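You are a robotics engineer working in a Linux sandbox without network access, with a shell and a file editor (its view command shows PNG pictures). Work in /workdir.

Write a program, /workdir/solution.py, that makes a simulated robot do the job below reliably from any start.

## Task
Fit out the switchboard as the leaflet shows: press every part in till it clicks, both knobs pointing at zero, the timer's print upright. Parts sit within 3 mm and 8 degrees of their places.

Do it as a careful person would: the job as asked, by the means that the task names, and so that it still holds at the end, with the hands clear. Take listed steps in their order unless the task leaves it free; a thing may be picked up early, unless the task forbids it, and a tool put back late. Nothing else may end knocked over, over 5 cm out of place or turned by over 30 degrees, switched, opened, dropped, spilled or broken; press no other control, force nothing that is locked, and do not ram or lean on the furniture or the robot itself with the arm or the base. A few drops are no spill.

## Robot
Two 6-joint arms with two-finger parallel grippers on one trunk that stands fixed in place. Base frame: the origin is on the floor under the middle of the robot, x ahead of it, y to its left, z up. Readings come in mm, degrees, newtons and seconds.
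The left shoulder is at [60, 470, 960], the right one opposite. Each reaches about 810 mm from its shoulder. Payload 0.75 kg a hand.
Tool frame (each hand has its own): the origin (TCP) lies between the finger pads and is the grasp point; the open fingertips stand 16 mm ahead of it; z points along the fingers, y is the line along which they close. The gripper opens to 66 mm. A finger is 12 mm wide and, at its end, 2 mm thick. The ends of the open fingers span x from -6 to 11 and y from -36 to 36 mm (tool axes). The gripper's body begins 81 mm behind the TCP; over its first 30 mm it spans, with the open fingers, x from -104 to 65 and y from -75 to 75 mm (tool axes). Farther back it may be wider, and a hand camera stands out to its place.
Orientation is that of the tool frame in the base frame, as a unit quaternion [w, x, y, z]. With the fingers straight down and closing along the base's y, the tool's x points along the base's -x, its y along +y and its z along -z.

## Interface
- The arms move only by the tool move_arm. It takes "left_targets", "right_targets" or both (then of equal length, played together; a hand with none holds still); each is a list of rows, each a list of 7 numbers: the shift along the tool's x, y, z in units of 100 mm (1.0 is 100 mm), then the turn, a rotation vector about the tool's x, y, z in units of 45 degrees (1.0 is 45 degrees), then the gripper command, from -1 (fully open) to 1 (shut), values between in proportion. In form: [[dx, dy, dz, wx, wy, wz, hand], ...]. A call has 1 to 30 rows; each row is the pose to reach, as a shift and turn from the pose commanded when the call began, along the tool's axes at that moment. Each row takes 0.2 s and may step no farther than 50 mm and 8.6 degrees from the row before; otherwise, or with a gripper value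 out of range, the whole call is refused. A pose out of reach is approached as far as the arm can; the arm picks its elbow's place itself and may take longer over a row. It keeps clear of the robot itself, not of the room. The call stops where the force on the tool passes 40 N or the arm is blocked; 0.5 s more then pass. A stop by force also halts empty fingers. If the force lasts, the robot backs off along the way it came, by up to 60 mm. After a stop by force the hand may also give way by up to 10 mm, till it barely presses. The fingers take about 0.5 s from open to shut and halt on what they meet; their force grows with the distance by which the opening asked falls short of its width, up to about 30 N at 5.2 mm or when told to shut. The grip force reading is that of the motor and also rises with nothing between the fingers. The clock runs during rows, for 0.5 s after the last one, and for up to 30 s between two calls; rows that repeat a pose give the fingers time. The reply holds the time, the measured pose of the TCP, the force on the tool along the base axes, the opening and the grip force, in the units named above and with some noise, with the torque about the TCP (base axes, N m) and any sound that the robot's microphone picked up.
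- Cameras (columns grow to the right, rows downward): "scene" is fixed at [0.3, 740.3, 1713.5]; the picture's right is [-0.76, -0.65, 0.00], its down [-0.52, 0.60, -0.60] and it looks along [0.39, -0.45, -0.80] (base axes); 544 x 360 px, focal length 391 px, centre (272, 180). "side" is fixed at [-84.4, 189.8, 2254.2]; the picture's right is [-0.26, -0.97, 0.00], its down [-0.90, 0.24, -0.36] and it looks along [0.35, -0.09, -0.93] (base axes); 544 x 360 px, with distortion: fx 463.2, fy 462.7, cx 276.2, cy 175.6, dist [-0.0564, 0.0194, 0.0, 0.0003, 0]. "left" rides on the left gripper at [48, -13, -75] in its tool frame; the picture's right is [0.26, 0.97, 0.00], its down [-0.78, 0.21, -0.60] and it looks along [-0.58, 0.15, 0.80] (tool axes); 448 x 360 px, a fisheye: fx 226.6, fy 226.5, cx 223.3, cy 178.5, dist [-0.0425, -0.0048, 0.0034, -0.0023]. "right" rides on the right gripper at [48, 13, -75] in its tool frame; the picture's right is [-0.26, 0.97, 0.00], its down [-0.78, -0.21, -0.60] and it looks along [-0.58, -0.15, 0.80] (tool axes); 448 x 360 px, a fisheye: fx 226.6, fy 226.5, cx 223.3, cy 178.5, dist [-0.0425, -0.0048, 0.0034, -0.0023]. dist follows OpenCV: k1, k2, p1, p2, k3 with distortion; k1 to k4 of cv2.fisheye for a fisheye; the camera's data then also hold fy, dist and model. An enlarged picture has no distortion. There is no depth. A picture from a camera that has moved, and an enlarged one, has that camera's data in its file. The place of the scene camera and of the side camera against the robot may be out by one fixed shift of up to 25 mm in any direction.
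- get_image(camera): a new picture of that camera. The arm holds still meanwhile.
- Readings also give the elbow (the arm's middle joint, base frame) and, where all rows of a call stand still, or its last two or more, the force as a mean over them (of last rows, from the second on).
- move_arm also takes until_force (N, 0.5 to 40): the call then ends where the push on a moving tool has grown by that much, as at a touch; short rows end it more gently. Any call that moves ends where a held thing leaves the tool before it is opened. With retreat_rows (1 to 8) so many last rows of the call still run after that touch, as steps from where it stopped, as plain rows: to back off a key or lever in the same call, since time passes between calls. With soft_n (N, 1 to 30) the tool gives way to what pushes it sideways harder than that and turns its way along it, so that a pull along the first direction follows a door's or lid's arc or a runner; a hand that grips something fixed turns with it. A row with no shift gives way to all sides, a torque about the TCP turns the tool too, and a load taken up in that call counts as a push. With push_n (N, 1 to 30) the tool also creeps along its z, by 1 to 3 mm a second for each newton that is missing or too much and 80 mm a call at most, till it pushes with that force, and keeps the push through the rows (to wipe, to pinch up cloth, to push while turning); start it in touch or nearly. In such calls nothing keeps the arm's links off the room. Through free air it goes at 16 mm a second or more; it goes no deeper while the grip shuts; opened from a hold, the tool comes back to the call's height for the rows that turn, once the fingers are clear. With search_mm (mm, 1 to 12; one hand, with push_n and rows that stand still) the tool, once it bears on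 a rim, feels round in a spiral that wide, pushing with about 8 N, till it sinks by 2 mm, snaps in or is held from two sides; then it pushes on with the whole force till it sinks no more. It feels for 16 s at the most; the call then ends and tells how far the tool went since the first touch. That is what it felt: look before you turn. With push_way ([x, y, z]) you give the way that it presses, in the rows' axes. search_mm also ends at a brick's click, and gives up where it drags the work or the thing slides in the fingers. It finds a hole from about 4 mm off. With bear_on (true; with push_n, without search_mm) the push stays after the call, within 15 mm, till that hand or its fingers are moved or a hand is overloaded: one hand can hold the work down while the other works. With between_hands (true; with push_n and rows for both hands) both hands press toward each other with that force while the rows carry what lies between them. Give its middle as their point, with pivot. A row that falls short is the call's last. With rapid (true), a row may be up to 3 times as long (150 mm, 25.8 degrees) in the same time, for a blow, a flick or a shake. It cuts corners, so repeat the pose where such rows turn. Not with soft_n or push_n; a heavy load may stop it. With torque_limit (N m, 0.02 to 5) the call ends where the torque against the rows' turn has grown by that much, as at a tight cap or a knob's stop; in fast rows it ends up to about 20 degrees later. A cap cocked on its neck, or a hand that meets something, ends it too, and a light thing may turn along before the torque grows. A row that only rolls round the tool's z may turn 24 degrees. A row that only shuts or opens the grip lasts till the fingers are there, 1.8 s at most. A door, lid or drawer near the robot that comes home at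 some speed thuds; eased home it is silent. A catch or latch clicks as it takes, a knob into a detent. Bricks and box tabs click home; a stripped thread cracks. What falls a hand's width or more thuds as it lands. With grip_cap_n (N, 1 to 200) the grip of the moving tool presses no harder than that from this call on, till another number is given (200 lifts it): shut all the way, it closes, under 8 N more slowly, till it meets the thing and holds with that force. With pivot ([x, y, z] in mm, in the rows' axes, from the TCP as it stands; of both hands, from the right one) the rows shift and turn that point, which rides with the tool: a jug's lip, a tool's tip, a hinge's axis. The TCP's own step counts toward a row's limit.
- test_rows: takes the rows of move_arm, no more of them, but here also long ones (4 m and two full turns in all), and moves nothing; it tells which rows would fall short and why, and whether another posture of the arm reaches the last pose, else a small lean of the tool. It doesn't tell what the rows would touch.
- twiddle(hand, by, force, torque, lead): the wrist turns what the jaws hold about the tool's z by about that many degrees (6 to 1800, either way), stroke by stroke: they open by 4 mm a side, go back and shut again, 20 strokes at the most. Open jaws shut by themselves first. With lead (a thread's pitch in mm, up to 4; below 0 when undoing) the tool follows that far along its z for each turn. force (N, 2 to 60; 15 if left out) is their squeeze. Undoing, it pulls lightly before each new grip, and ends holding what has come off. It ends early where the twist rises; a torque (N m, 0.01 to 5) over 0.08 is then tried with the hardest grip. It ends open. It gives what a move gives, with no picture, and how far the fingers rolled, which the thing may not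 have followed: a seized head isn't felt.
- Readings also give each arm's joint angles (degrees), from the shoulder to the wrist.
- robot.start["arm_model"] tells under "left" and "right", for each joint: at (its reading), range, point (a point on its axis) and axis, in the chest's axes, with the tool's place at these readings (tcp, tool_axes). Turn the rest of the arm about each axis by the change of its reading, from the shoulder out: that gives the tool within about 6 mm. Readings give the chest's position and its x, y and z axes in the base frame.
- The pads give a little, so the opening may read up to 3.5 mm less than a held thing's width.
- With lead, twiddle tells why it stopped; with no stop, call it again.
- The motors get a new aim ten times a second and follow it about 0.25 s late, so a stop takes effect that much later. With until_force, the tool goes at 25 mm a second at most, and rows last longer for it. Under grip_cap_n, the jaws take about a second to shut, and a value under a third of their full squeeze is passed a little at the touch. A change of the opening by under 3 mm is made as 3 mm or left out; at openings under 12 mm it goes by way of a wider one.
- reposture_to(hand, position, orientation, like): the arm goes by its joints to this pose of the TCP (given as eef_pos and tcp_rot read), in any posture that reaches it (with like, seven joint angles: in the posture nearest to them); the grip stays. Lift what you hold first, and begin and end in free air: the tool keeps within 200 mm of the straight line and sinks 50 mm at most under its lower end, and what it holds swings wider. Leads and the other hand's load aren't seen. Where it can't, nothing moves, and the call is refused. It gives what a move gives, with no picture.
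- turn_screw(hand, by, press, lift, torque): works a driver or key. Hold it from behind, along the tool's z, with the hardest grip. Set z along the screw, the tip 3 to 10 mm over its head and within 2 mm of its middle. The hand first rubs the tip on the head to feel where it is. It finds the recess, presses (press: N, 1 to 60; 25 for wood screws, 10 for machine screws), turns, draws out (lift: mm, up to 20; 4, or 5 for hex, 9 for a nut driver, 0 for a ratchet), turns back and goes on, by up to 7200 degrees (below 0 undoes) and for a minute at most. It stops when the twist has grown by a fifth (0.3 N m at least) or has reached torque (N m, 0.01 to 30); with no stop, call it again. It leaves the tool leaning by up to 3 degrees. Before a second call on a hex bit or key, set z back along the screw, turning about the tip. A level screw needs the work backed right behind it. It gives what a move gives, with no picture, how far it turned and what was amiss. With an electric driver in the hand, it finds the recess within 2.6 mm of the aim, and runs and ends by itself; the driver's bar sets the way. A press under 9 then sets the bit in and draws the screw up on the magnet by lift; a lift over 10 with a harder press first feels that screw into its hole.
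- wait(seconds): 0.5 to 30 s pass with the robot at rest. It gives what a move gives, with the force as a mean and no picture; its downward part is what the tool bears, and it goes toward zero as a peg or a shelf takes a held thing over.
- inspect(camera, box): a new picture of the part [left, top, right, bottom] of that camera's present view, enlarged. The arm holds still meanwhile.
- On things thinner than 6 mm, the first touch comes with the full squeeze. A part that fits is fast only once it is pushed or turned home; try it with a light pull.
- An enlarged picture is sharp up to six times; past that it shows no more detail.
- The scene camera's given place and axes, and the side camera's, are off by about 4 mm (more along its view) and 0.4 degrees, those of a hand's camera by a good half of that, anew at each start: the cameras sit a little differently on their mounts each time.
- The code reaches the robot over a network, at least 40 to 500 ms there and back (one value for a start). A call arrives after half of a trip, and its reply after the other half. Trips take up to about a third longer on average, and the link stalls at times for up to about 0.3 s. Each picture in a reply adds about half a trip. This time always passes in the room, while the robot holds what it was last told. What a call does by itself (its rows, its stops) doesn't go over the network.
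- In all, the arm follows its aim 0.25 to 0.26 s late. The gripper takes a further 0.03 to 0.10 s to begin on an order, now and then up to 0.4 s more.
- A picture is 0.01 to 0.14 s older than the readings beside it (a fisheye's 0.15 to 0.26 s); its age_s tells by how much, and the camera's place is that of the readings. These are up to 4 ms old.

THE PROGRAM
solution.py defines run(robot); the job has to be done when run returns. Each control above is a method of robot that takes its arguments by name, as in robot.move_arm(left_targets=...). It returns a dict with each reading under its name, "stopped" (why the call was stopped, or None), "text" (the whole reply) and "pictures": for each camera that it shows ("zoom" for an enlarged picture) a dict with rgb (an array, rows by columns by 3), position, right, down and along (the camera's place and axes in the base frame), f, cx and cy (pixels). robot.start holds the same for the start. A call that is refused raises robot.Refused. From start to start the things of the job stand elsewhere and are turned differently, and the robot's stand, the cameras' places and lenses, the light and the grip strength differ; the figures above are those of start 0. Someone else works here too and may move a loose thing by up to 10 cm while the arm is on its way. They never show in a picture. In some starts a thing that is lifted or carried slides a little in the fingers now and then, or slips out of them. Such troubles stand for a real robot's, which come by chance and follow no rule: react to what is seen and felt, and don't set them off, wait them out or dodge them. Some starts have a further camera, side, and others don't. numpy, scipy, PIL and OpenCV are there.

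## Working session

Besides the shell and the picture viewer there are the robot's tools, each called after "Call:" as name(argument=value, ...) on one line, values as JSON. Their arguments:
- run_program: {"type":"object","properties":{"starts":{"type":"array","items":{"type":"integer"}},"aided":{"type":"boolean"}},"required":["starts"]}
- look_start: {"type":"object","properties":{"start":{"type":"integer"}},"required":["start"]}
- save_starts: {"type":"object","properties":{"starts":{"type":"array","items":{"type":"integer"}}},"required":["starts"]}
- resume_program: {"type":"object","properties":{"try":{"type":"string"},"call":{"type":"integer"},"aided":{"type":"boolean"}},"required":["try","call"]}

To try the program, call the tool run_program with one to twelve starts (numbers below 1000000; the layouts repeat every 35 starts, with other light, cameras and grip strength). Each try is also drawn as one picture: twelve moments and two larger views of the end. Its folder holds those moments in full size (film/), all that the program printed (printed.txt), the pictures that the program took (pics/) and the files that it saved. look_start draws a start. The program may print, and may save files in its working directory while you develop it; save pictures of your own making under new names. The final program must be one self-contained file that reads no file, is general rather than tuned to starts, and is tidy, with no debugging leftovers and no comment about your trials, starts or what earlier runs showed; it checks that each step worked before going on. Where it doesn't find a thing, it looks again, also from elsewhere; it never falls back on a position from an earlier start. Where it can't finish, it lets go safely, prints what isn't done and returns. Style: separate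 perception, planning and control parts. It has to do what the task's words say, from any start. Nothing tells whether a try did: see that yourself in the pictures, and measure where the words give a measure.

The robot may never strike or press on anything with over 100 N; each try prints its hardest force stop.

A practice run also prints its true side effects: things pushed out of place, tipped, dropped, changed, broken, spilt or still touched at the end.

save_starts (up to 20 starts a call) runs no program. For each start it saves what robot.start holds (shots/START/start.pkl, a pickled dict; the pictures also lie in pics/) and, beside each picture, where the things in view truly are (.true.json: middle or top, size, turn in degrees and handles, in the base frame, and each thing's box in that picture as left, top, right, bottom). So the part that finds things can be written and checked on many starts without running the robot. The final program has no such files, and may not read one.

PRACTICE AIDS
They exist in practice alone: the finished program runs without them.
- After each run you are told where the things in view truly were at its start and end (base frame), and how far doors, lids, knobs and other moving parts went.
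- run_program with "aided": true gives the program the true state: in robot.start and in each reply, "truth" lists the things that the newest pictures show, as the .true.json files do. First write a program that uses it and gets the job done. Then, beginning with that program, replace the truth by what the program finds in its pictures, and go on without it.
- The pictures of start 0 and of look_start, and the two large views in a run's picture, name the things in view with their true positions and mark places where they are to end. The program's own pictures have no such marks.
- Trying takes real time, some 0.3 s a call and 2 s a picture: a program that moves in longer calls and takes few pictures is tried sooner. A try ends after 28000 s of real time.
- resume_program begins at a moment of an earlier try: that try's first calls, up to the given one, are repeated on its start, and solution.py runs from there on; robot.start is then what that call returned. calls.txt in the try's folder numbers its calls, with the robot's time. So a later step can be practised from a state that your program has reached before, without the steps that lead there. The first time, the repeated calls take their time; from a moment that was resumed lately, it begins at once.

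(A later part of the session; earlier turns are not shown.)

Call:
run_program(starts=[1012,1013,1014,1015,1016,1017,1018,1019,1020,1021,1022,1023])

```text
start 1012: the program ran to its end; ended at 1140 s after 668 calls; force stops 0; side effects: none; picture: runs/038_start1012/film.png
truly, at the start (base frame, mm): porcelain fuse middle [295.0, 441.0, 752.0], turned -149.0 degrees; porcelain fuse middle [498.0, 434.0, 752.0], turned -52.0 degrees; small fuse middle [347.0, 361.0, 750.0], turned 50.0 degrees; relay middle [537.0, 15.0, 751.0], turned -110.0 degrees; relay middle [385.0, -182.0, 751.0], turned -12.0 degrees; timer middle [383.0, -285.0, 762.0], turned 23.0 degrees; red lamp lens middle [586.0, 230.0, 750.0], turned -141.0 degrees; yellow lamp lens middle [372.0, 435.0, 750.0], turned -13.0 degrees; green lamp lens middle [536.0, 311.0, 750.0], turned -66.0 degrees; heat knob middle [461.0, -193.0, 750.0], turned 129.0 degrees; heat knob middle [504.0, -307.0, 750.0], turned -84.0 degrees
truly, at the end (base frame, mm): porcelain fuse middle [460.0, 171.0, 803.0], turned 90.0 degrees; porcelain fuse middle [460.0, 231.0, 802.0], turned 90.0 degrees; small fuse middle [460.0, 111.0, 802.0], turned 90.0 degrees; relay middle [460.0, 5.0, 808.0], turned -90.0 degrees; relay middle [460.0, 56.0, 808.0], turned -90.0 degrees; timer middle [360.0, -30.0, 811.0], turned -90.0 degrees; red lamp lens middle [355.0, 230.0, 795.0], turned 33.0 degrees; yellow lamp lens middle [355.0, 182.0, 795.0], turned -58.0 degrees; green lamp lens middle [355.0, 134.0, 795.0], turned -112.0 degrees; heat knob middle [355.0, 27.0, 793.0], turned -89.0 degrees; heat knob middle [355.0, 83.0, 793.0], turned -90.0 degrees
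truly, parts that move: light switch rocker turns from -7 (shut) to 7 (open) degrees: 7 at the start, 7 to 7 on the way, 7 at the end
Recovering from: the part isn't where it was
Recovering from: stopped in row 5 (right hand): the held thing left the tool; the commanded pose is now the measured one
Recovering from: the part lies wrongly in the fingers

start 1013: the program ran to its end; ended at 948 s after 629 calls; force stops 0; side effects: none; picture: runs/038_start1013/film.png
truly, at the start (base frame, mm): porcelain fuse middle [346.0, 242.0, 752.0], turned 30.0 degrees; porcelain fuse middle [585.0, 130.0, 752.0], turned -136.0 degrees; small fuse middle [561.0, 228.0, 750.0], turned 12.0 degrees; relay middle [706.0, -448.0, 751.0], turned 99.0 degrees; relay middle [320.0, -428.0, 751.0], turned 27.0 degrees; timer middle [519.0, -452.0, 762.0], turned -150.0 degrees; red lamp lens middle [508.0, 203.0, 750.0], turned 94.0 degrees; yellow lamp lens middle [297.0, 135.0, 750.0], turned -145.0 degrees; green lamp lens middle [600.0, -268.0, 750.0], turned 83.0 degrees; heat knob middle [608.0, -345.0, 750.0], turned -130.0 degrees; heat knob middle [744.0, -353.0, 750.0], turned 98.0 degrees
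truly, at the end (base frame, mm): porcelain fuse middle [510.0, -19.0, 802.0], turned 90.0 degrees; porcelain fuse middle [510.0, -79.0, 802.0], turned 90.0 degrees; small fuse middle [510.0, -140.0, 802.0], turned -90.0 degrees; relay middle [510.0, -244.0, 808.0], turned -89.0 degrees; relay middle [510.0, -194.0, 808.0], turned -90.0 degrees; timer middle [410.0, -280.0, 811.0], turned -90.0 degrees; red lamp lens middle [405.0, -20.0, 795.0], turned -162.0 degrees; yellow lamp lens middle [405.0, -68.0, 795.0], turned -42.0 degrees; green lamp lens middle [405.0, -116.0, 795.0], turned 73.0 degrees; heat knob middle [405.0, -167.0, 793.0], turned -90.0 degrees; heat knob middle [405.0, -223.0, 793.0], turned -89.0 degrees
Recovering from: the part isn't held as it should be

start 1014: the program ran to its end; ended at 945 s after 649 calls; force stops 0; side effects: none; picture: runs/038_start1014/film.png
truly, at the start (base frame, mm): porcelain fuse middle [355.0, -8.0, 752.0], turned 168.0 degrees; porcelain fuse middle [732.0, 293.0, 752.0], turned -2.0 degrees; small fuse middle [660.0, 328.0, 750.0], turned -110.0 degrees; relay middle [529.0, -413.0, 751.0], turned 11.0 degrees; relay middle [551.0, -322.0, 751.0], turned 133.0 degrees; timer middle [366.0, -316.0, 762.0], turned 26.0 degrees; red lamp lens middle [472.0, 410.0, 750.0], turned -169.0 degrees; yellow lamp lens middle [349.0, 261.0, 750.0], turned 19.0 degrees; green lamp lens middle [572.0, 366.0, 750.0], turned -4.0 degrees; heat knob middle [449.0, -232.0, 750.0], turned 23.0 degrees; heat knob middle [612.0, -378.0, 750.0], turned 90.0 degrees
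truly, at the end (base frame, mm): porcelain fuse middle [560.0, 130.0, 802.0], turned 90.0 degrees; porcelain fuse middle [560.0, 70.0, 802.0], turned 90.0 degrees; small fuse middle [560.0, 10.0, 802.0], turned 89.0 degrees; relay middle [560.0, -95.0, 808.0], turned -90.0 degrees; relay middle [560.0, -44.0, 808.0], turned -90.0 degrees; timer middle [460.0, -130.0, 811.0], turned -90.0 degrees; red lamp lens middle [455.0, 130.0, 795.0], turned 38.0 degrees; yellow lamp lens middle [455.0, 82.0, 795.0], turned -163.0 degrees; green lamp lens middle [455.0, 34.0, 795.0], turned -78.0 degrees; heat knob middle [455.0, -17.0, 793.0], turned -90.0 degrees; heat knob middle [455.0, -73.0, 793.0], turned -90.0 degrees

start 1015: the program ran to its end; ended at 948 s after 572 calls; force stops 0; side effects: none; picture: runs/038_start1015/film.png
truly, at the start (base frame, mm): porcelain fuse middle [412.0, 271.0, 752.0], turned 6.0 degrees; porcelain fuse middle [373.0, 173.0, 752.0], turned -12.0 degrees; small fuse middle [510.0, 240.0, 750.0], turned -21.0 degrees; relay middle [353.0, -15.0, 751.0], turned -115.0 degrees; relay middle [662.0, -404.0, 751.0], turned -76.0 degrees; timer middle [374.0, -298.0, 762.0], turned 88.0 degrees; red lamp lens middle [602.0, 345.0, 750.0], turned -178.0 degrees; yellow lamp lens middle [546.0, 162.0, 750.0], turned -118.0 degrees; green lamp lens middle [712.0, 228.0, 750.0], turned -171.0 degrees; heat knob middle [518.0, -278.0, 750.0], turned 77.0 degrees; heat knob middle [577.0, -296.0, 750.0], turned 0.0 degrees; switchboard leaflet middle [738.0, -131.0, 873.0], turned -94.0 degrees
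truly, at the end (base frame, mm): porcelain fuse middle [560.0, 81.0, 802.0], turned 90.0 degrees; porcelain fuse middle [560.0, 20.0, 802.0], turned 90.0 degrees; small fuse middle [560.0, -40.0, 802.0], turned -90.0 degrees; relay middle [560.0, -95.0, 808.0], turned -90.0 degrees; relay middle [560.0, -145.0, 808.0], turned -90.0 degrees; timer middle [460.0, -180.0, 811.0], turned -90.0 degrees; red lamp lens middle [455.0, 80.0, 795.0], turned 153.0 degrees; yellow lamp lens middle [455.0, 32.0, 795.0], turned -132.0 degrees; green lamp lens middle [455.0, -16.0, 795.0], turned 99.0 degrees; heat knob middle [455.0, -67.0, 793.0], turned -90.0 degrees; heat knob middle [455.0, -123.0, 793.0], turned -91.0 degrees

start 1016: the program ran to its end; ended at 984 s after 617 calls; force stops 0; side effects: none; picture: runs/038_start1016/film.png
truly, at the start (base frame, mm): porcelain fuse middle [316.0, -2.0, 752.0], turned 71.0 degrees; porcelain fuse middle [284.0, 175.0, 752.0], turned -19.0 degrees; small fuse middle [342.0, 374.0, 750.0], turned -162.0 degrees; relay middle [381.0, -220.0, 751.0], turned 66.0 degrees; relay middle [302.0, -125.0, 751.0], turned 42.0 degrees; timer middle [423.0, -309.0, 762.0], turned -132.0 degrees; red lamp lens middle [386.0, 256.0, 750.0], turned 33.0 degrees; yellow lamp lens middle [461.0, 460.0, 750.0], turned -179.0 degrees; green lamp lens middle [633.0, 160.0, 750.0], turned 70.0 degrees; heat knob middle [640.0, -113.0, 750.0], turned -35.0 degrees; heat knob middle [665.0, -215.0, 750.0], turned 169.0 degrees
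truly, at the end (base frame, mm): porcelain fuse middle [510.0, 120.0, 802.0], turned 90.0 degrees; porcelain fuse middle [510.0, 180.0, 802.0], turned 90.0 degrees; small fuse middle [510.0, 60.0, 802.0], turned 90.0 degrees; relay middle [510.0, 5.0, 808.0], turned -90.0 degrees; relay middle [510.0, -45.0, 808.0], turned -90.0 degrees; timer middle [410.0, -80.0, 811.0], turned -90.0 degrees; red lamp lens middle [405.0, 180.0, 795.0], turned -29.0 degrees; yellow lamp lens middle [405.0, 132.0, 795.0], turned 31.0 degrees; green lamp lens middle [405.0, 84.0, 795.0], turned 129.0 degrees; heat knob middle [405.0, 33.0, 793.0], turned -90.0 degrees; heat knob middle [405.0, -23.0, 793.0], turned -90.0 degrees

start 1017: the program ran to its end; ended at 945 s after 625 calls; force stops 0; side effects: none; picture: runs/038_start1017/film.png
truly, at the start (base frame, mm): porcelain fuse middle [305.0, 49.0, 752.0], turned -54.0 degrees; porcelain fuse middle [522.0, 408.0, 752.0], turned -51.0 degrees; small fuse middle [627.0, 224.0, 750.0], turned -170.0 degrees; relay middle [578.0, -331.0, 751.0], turned -21.0 degrees; relay middle [286.0, -85.0, 751.0], turned -9.0 degrees; timer middle [407.0, -251.0, 762.0], turned -55.0 degrees; red lamp lens middle [416.0, 399.0, 750.0], turned 66.0 degrees; yellow lamp lens middle [290.0, 173.0, 750.0], turned -109.0 degrees; green lamp lens middle [409.0, 309.0, 750.0], turned -47.0 degrees; heat knob middle [549.0, -186.0, 750.0], turned 0.0 degrees; heat knob middle [540.0, -244.0, 750.0], turned -146.0 degrees; switchboard leaflet middle [747.0, -36.0, 873.0], turned -94.0 degrees
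truly, at the end (base frame, mm): porcelain fuse middle [510.0, 120.0, 802.0], turned 90.0 degrees; porcelain fuse middle [510.0, 180.0, 802.0], turned 90.0 degrees; small fuse middle [510.0, 60.0, 802.0], turned 90.0 degrees; relay middle [510.0, 6.0, 808.0], turned -89.0 degrees; relay middle [510.0, -45.0, 808.0], turned -90.0 degrees; timer middle [410.0, -80.0, 811.0], turned -90.0 degrees; red lamp lens middle [405.0, 180.0, 795.0], turned 138.0 degrees; yellow lamp lens middle [405.0, 132.0, 795.0], turned 159.0 degrees; green lamp lens middle [405.0, 84.0, 795.0], turned 58.0 degrees; heat knob middle [405.0, -23.0, 793.0], turned -90.0 degrees; heat knob middle [405.0, 33.0, 793.0], turned -90.0 degrees

start 1018: the program ran to its end; ended at 854 s after 604 calls; force stops 0; side effects: none; picture: runs/038_start1018/film.png
truly, at the start (base frame, mm): porcelain fuse middle [657.0, 327.0, 752.0], turned -161.0 degrees; porcelain fuse middle [382.0, 146.0, 752.0], turned -156.0 degrees; small fuse middle [498.0, 258.0, 750.0], turned 144.0 degrees; relay middle [304.0, -151.0, 751.0], turned 161.0 degrees; relay middle [328.0, -316.0, 751.0], turned -138.0 degrees; timer middle [388.0, -402.0, 762.0], turned -140.0 degrees; red lamp lens middle [558.0, 224.0, 750.0], turned 97.0 degrees; yellow lamp lens middle [369.0, 318.0, 750.0], turned 30.0 degrees; green lamp lens middle [539.0, 175.0, 750.0], turned -61.0 degrees; heat knob middle [400.0, -328.0, 750.0], turned -140.0 degrees; heat knob middle [543.0, -302.0, 750.0], turned -142.0 degrees; switchboard leaflet middle [726.0, 53.0, 873.0], turned -89.0 degrees
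truly, at the end (base frame, mm): porcelain fuse middle [510.0, 81.0, 802.0], turned 90.0 degrees; porcelain fuse middle [510.0, 21.0, 802.0], turned 90.0 degrees; small fuse middle [510.0, -39.0, 802.0], turned 90.0 degrees; relay middle [510.0, -94.0, 808.0], turned -90.0 degrees; relay middle [510.0, -145.0, 808.0], turned -90.0 degrees; timer middle [410.0, -180.0, 811.0], turned -90.0 degrees; red lamp lens middle [405.0, 80.0, 795.0], turned -52.0 degrees; yellow lamp lens middle [405.0, 32.0, 795.0], turned -103.0 degrees; green lamp lens middle [405.0, -16.0, 795.0], turned -106.0 degrees; heat knob middle [405.0, -67.0, 793.0], turned -90.0 degrees; heat knob middle [405.0, -123.0, 793.0], turned -90.0 degrees

start 1019: the program ran to its end; ended at 879 s after 558 calls; force stops 0; side effects: none; picture: runs/038_start1019/film.png
truly, at the start (base frame, mm): porcelain fuse middle [342.0, 362.0, 752.0], turned -71.0 degrees; porcelain fuse middle [295.0, 202.0, 752.0], turned 133.0 degrees; small fuse middle [577.0, 261.0, 750.0], turned 160.0 degrees; relay middle [352.0, -176.0, 751.0], turned -146.0 degrees; relay middle [416.0, -195.0, 751.0], turned 104.0 degrees; timer middle [352.0, -302.0, 762.0], turned 87.0 degrees; red lamp lens middle [334.0, 290.0, 750.0], turned 92.0 degrees; yellow lamp lens middle [631.0, 343.0, 750.0], turned 18.0 degrees; green lamp lens middle [498.0, 431.0, 750.0], turned 147.0 degrees; heat knob middle [577.0, -176.0, 750.0], turned -22.0 degrees; heat knob middle [493.0, -192.0, 750.0], turned -32.0 degrees
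truly, at the end (base frame, mm): porcelain fuse middle [510.0, 181.0, 803.0], turned 90.0 degrees; porcelain fuse middle [510.0, 121.0, 802.0], turned 90.0 degrees; small fuse middle [510.0, 61.0, 802.0], turned 90.0 degrees; relay middle [510.0, 5.0, 808.0], turned -89.0 degrees; relay middle [510.0, -44.0, 808.0], turned -90.0 degrees; timer middle [410.0, -80.0, 811.0], turned -90.0 degrees; red lamp lens middle [405.0, 180.0, 795.0], turned -12.0 degrees; yellow lamp lens middle [405.0, 132.0, 795.0], turned -87.0 degrees; green lamp lens middle [405.0, 84.0, 795.0], turned -153.0 degrees; heat knob middle [405.0, -23.0, 793.0], turned -90.0 degrees; heat knob middle [405.0, 33.0, 793.0], turned -91.0 degrees

start 1020: the program ran to its end; ended at 894 s after 594 calls; force stops 0; side effects: none; picture: runs/038_start1020/film.png
truly, at the start (base frame, mm): porcelain fuse middle [348.0, 29.0, 752.0], turned -87.0 degrees; porcelain fuse middle [391.0, 221.0, 752.0], turned -52.0 degrees; small fuse middle [538.0, 253.0, 750.0], turned 120.0 degrees; relay middle [670.0, -318.0, 751.0], turned 50.0 degrees; relay middle [479.0, -352.0, 751.0], turned 170.0 degrees; timer middle [367.0, -369.0, 762.0], turned -63.0 degrees; red lamp lens middle [658.0, 353.0, 750.0], turned 46.0 degrees; yellow lamp lens middle [714.0, 368.0, 750.0], turned 75.0 degrees; green lamp lens middle [594.0, 336.0, 750.0], turned -62.0 degrees; heat knob middle [536.0, -264.0, 750.0], turned 57.0 degrees; heat knob middle [643.0, -413.0, 750.0], turned -20.0 degrees; switchboard leaflet middle [742.0, -37.0, 873.0], turned -93.0 degrees
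truly, at the end (base frame, mm): porcelain fuse middle [560.0, 70.0, 802.0], turned 90.0 degrees; porcelain fuse middle [560.0, 130.0, 803.0], turned 90.0 degrees; small fuse middle [560.0, 11.0, 802.0], turned 90.0 degrees; relay middle [560.0, -94.0, 808.0], turned -89.0 degrees; relay middle [560.0, -45.0, 808.0], turned -90.0 degrees; timer middle [460.0, -130.0, 811.0], turned -90.0 degrees; red lamp lens middle [455.0, 130.0, 795.0], turned 76.0 degrees; yellow lamp lens middle [455.0, 82.0, 795.0], turned 0.0 degrees; green lamp lens middle [455.0, 34.0, 795.0], turned -107.0 degrees; heat knob middle [455.0, -17.0, 793.0], turned -90.0 degrees; heat knob middle [455.0, -73.0, 793.0], turned -90.0 degrees

start 1021: the program ran to its end; ended at 902 s after 618 calls; force stops 0; side effects: none; picture: runs/038_start1021/film.png
truly, at the start (base frame, mm): porcelain fuse middle [486.0, 209.0, 752.0], turned 49.0 degrees; porcelain fuse middle [446.0, 309.0, 752.0], turned -119.0 degrees; small fuse middle [322.0, 283.0, 750.0], turned 58.0 degrees; relay middle [609.0, -455.0, 751.0], turned 0.0 degrees; relay middle [454.0, -319.0, 751.0], turned 87.0 degrees; timer middle [324.0, -313.0, 762.0], turned 53.0 degrees; red lamp lens middle [417.0, 233.0, 750.0], turned -155.0 degrees; yellow lamp lens middle [703.0, 133.0, 750.0], turned 166.0 degrees; green lamp lens middle [585.0, 356.0, 750.0], turned 52.0 degrees; heat knob middle [547.0, -285.0, 750.0], turned 179.0 degrees; heat knob middle [436.0, -404.0, 750.0], turned -107.0 degrees
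truly, at the end (base frame, mm): porcelain fuse middle [510.0, 81.0, 803.0], turned 90.0 degrees; porcelain fuse middle [510.0, 21.0, 802.0], turned 90.0 degrees; small fuse middle [510.0, -39.0, 802.0], turned 90.0 degrees; relay middle [510.0, -144.0, 808.0], turned -90.0 degrees; relay middle [510.0, -95.0, 808.0], turned -90.0 degrees; timer middle [410.0, -180.0, 811.0], turned -89.0 degrees; red lamp lens middle [405.0, 80.0, 795.0], turned 71.0 degrees; yellow lamp lens middle [405.0, 32.0, 795.0], turned -149.0 degrees; green lamp lens middle [405.0, -16.0, 795.0], turned 68.0 degrees; heat knob middle [405.0, -123.0, 793.0], turned -90.0 degrees; heat knob middle [405.0, -67.0, 793.0], turned -90.0 degrees
truly, parts that move: light switch rocker turns from -7 (shut) to 7 (open) degrees: 7 at the start, 7 to 7 on the way, 7 at the end
Recovering from: the part isn't where it was

start 1022: the program ran to its end; ended at 1390 s after 730 calls; force stops 0; side effects: none; picture: runs/038_start1022/film.png
truly, at the start (base frame, mm): porcelain fuse middle [292.0, -71.0, 752.0], turned -150.0 degrees; porcelain fuse middle [371.0, 132.0, 752.0], turned -176.0 degrees; small fuse middle [303.0, 67.0, 750.0], turned 155.0 degrees; relay middle [619.0, -494.0, 751.0], turned -4.0 degrees; relay middle [614.0, -270.0, 751.0], turned 168.0 degrees; timer middle [321.0, -469.0, 762.0], turned 70.0 degrees; red lamp lens middle [610.0, 129.0, 750.0], turned 51.0 degrees; yellow lamp lens middle [598.0, 11.0, 750.0], turned -91.0 degrees; green lamp lens middle [448.0, 184.0, 750.0], turned -170.0 degrees; heat knob middle [399.0, -386.0, 750.0], turned 165.0 degrees; heat knob middle [399.0, -515.0, 750.0], turned 63.0 degrees
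truly, at the end (base frame, mm): porcelain fuse middle [510.0, -80.0, 802.0], turned -90.0 degrees; porcelain fuse middle [510.0, -19.0, 802.0], turned 90.0 degrees; small fuse middle [510.0, -140.0, 802.0], turned -89.0 degrees; relay middle [510.0, -195.0, 808.0], turned -90.0 degrees; relay middle [510.0, -245.0, 808.0], turned -90.0 degrees; timer middle [410.0, -280.0, 811.0], turned -90.0 degrees; red lamp lens middle [405.0, -20.0, 795.0], turned 34.0 degrees; yellow lamp lens middle [405.0, -68.0, 795.0], turned -105.0 degrees; green lamp lens middle [405.0, -116.0, 795.0], turned -106.0 degrees; heat knob middle [405.0, -223.0, 793.0], turned -93.0 degrees; heat knob middle [405.0, -167.0, 793.0], turned -90.0 degrees
Recovering from: the fingers didn't shut on the part

start 1023: the program ran to its end; ended at 1167 s after 729 calls; force stops 0; side effects: none; picture: runs/038_start1023/film.png
truly, at the start (base frame, mm): porcelain fuse middle [584.0, 191.0, 752.0], turned 30.0 degrees; porcelain fuse middle [361.0, 265.0, 752.0], turned 116.0 degrees; small fuse middle [445.0, 217.0, 750.0], turned -137.0 degrees; relay middle [300.0, -2.0, 751.0], turned 67.0 degrees; relay middle [584.0, -334.0, 751.0], turned 64.0 degrees; timer middle [367.0, -404.0, 762.0], turned -45.0 degrees; red lamp lens middle [660.0, 262.0, 750.0], turned -117.0 degrees; yellow lamp lens middle [599.0, -80.0, 750.0], turned 22.0 degrees; green lamp lens middle [488.0, 332.0, 750.0], turned -147.0 degrees; heat knob middle [524.0, -321.0, 750.0], turned 179.0 degrees; heat knob middle [443.0, -367.0, 750.0], turned -161.0 degrees; switchboard leaflet middle [740.0, -81.0, 873.0], turned -93.0 degrees
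truly, at the end (base frame, mm): porcelain fuse middle [510.0, 21.0, 802.0], turned 90.0 degrees; porcelain fuse middle [510.0, 81.0, 802.0], turned 90.0 degrees; small fuse middle [510.0, -39.0, 802.0], turned 90.0 degrees; relay middle [510.0, -144.0, 808.0], turned -90.0 degrees; relay middle [510.0, -95.0, 808.0], turned -90.0 degrees; timer middle [410.0, -180.0, 811.0], turned -90.0 degrees; red lamp lens middle [405.0, 80.0, 795.0], turned -103.0 degrees; yellow lamp lens middle [405.0, 32.0, 795.0], turned 167.0 degrees; green lamp lens middle [405.0, -16.0, 795.0], turned -88.0 degrees; heat knob middle [405.0, -67.0, 793.0], turned -89.0 degrees; heat knob middle [405.0, -123.0, 793.0], turned -89.0 degrees
Recovering from: stopped in row 5 (left hand): the held thing left the tool; the commanded pose is now the measured one
Recovering from: stopped in row 6 (left hand): the held thing left the tool; the commanded pose is now the measured one
Recovering from: stopped in row 5 (left hand): the held thing left the tool; the commanded pose is now the measured one
```

```bash
cd /workdir && md5sum solution.py final_v1.py && ls runs | grep 038 && ls runs/038_start1022 runs/038_start1022/film && for d in runs/038_*; do echo "== $d"; cat $d/printed.txt; done; for d in runs/036_*; do echo "== $d"; cat $d/printed.txt; done
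```

```text
499e4d5fee2ff2aedc7e0e447892688c  solution.py
499e4d5fee2ff2aedc7e0e447892688c  final_v1.py
038_start1012
038_start1013
038_start1014
038_start1015
038_start1016
038_start1017
038_start1018
038_start1019
038_start1020
038_start1021
038_start1022
038_start1023
runs/038_start1022:
calls.txt
film
film.png
pics
printed.txt
solution.py

runs/038_start1022/film:
00_0s.png
01_44s.png
02_97s.png
03_145s.png
04_212s.png
05_332s.png
06_463s.png
07_710s.png
08_832s.png
09_972s.png
10_1198s.png
11_1390s.png
== runs/038_start1012
Recovering from: the part isn't where it was
Recovering from: stopped in row 5 (right hand): the held thing left the tool; the commanded pose is now the measured one
Recovering from: the part lies wrongly in the fingers
== runs/038_start1013
Recovering from: the part isn't held as it should be
== runs/038_start1014
== runs/038_start1015
== runs/038_start1016
== runs/038_start1017
== runs/038_start1018
== runs/038_start1019
== runs/038_start1020
== runs/038_start1021
Recovering from: the part isn't where it was
== runs/038_start1022
Recovering from: the fingers didn't shut on the part
== runs/038_start1023
Recovering from: stopped in row 5 (left hand): the held thing left the tool; the commanded pose is now the measured one
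Recovering from: stopped in row 6 (left hand): the held thing left the tool; the commanded pose is now the measured one
Recovering from: stopped in row 5 (left hand): the held thing left the tool; the commanded pose is now the measured one
== runs/036_start1000
Recovering from: the fingers didn't shut on the part
Recovering from: the part lies wrongly in the fingers
== runs/036_start1001
Recovering from: the hand doesn't get to the part
Recovering from: the hand doesn't get to the part
Recovering from: the part isn't where it was
== runs/036_start1002
== runs/036_start1003
Recovering from: the part isn't where it was
== runs/036_start1004
Recovering from: the part isn't where it was
== runs/036_start1005
Recovering from: stopped in row 9 (left hand): the held thing left the tool; the commanded pose is now the measured one
Recovering from: stopped in row 9 (right hand): the held thing left the tool; the commanded pose is now the measured one
Recovering from: the hand doesn't get to the part
Recovering from: the hand doesn't get to the part
Not done: a relay isn't fitted
== runs/036_start1006
Recovering from: the part isn't where it was
== runs/036_start1007
Recovering from: the part isn't where it was
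Not done: a relay isn't fitted
== runs/036_start1008
Recovering from: the part isn't where it was
== runs/036_start1009
Recovering from: the part isn't where it was
== runs/036_start1010
== runs/036_start1011
```

View /workdir/runs/038_start1022/film.png

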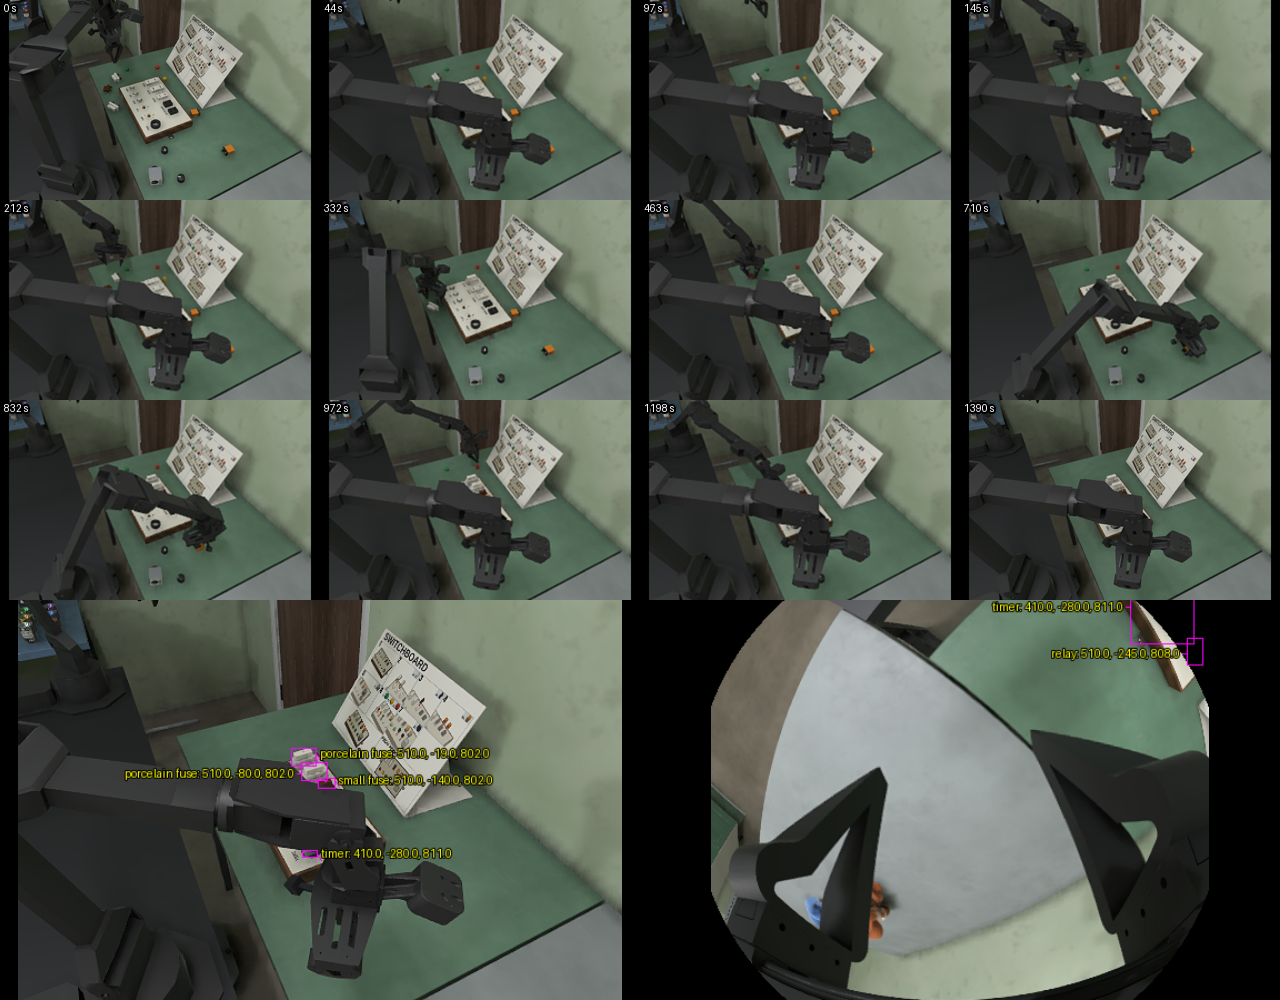

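View /workdir/runs/038_start1023/film.png

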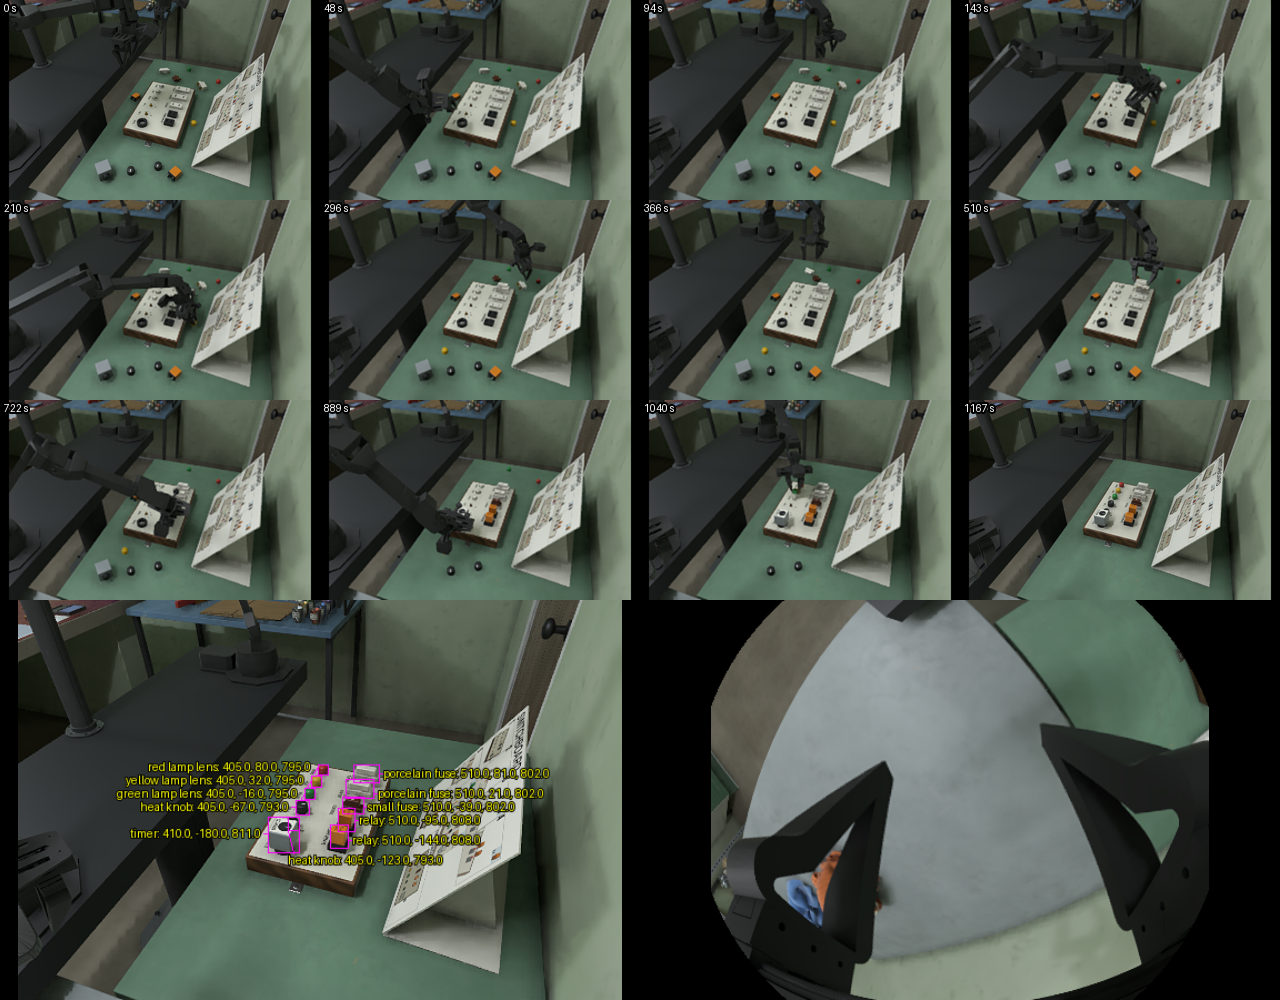

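```bash
cd /workdir && md5sum solution.py runs/036_*/solution.py runs/038_*/solution.py | awk '{print $1}' | sort | uniq -c; echo; for d in runs/036_* runs/038_*; do echo "$d slips=$(grep -c 'held thing left' $d/printed.txt) calls_slip=$(grep -c 'held thing left' $d/calls.txt) thud=$(grep -ci 'thud' $d/calls.txt) notdone=$(grep -c 'Not done' $d/printed.txt)"; done; head -5 runs/038_start1023/calls.txt; grep -nE 'open\(|pickle|truth|DBG|imwrite|np\.load|np\.save' solution.py; python3 -m py_compile solution.py && echo compiled
```

```text
     25 499e4d5fee2ff2aedc7e0e447892688c

runs/036_start1000 slips=0 calls_slip=0 thud=0 notdone=0
runs/036_start1001 slips=0 calls_slip=0 thud=0 notdone=0
runs/036_start1002 slips=0 calls_slip=0 thud=0 notdone=0
runs/036_start1003 slips=0 calls_slip=0 thud=0 notdone=0
runs/036_start1004 slips=0 calls_slip=0 thud=0 notdone=0
runs/036_start1005 slips=2 calls_slip=0 thud=0 notdone=1
runs/036_start1006 slips=0 calls_slip=0 thud=0 notdone=0
runs/036_start1007 slips=0 calls_slip=0 thud=0 notdone=1
runs/036_start1008 slips=0 calls_slip=0 thud=0 notdone=0
runs/036_start1009 slips=0 calls_slip=0 thud=0 notdone=0
runs/036_start1010 slips=0 calls_slip=0 thud=0 notdone=0
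runs/036_start1011 slips=0 calls_slip=0 thud=0 notdone=0
runs/038_start1012 slips=1 calls_slip=0 thud=0 notdone=0
runs/038_start1013 slips=0 calls_slip=0 thud=0 notdone=0
runs/038_start1014 slips=0 calls_slip=0 thud=0 notdone=0
runs/038_start1015 slips=0 calls_slip=0 thud=0 notdone=0
runs/038_start1016 slips=0 calls_slip=0 thud=0 notdone=0
runs/038_start1017 slips=0 calls_slip=0 thud=0 notdone=0
runs/038_start1018 slips=0 calls_slip=0 thud=0 notdone=0
runs/038_start1019 slips=0 calls_slip=0 thud=0 notdone=0
runs/038_start1020 slips=0 calls_slip=0 thud=0 notdone=0
runs/038_start1021 slips=0 calls_slip=0 thud=0 notdone=0
runs/038_start1022 slips=0 calls_slip=0 thud=0 notdone=0
runs/038_start1023 slips=3 calls_slip=0 thud=0 notdone=0
1 2.2 s reposture_to
2 4.7 s reposture_to
3 8.6 s move_arm
4 8.7 s get_image
5 12.4 s move_arm
compiled
```

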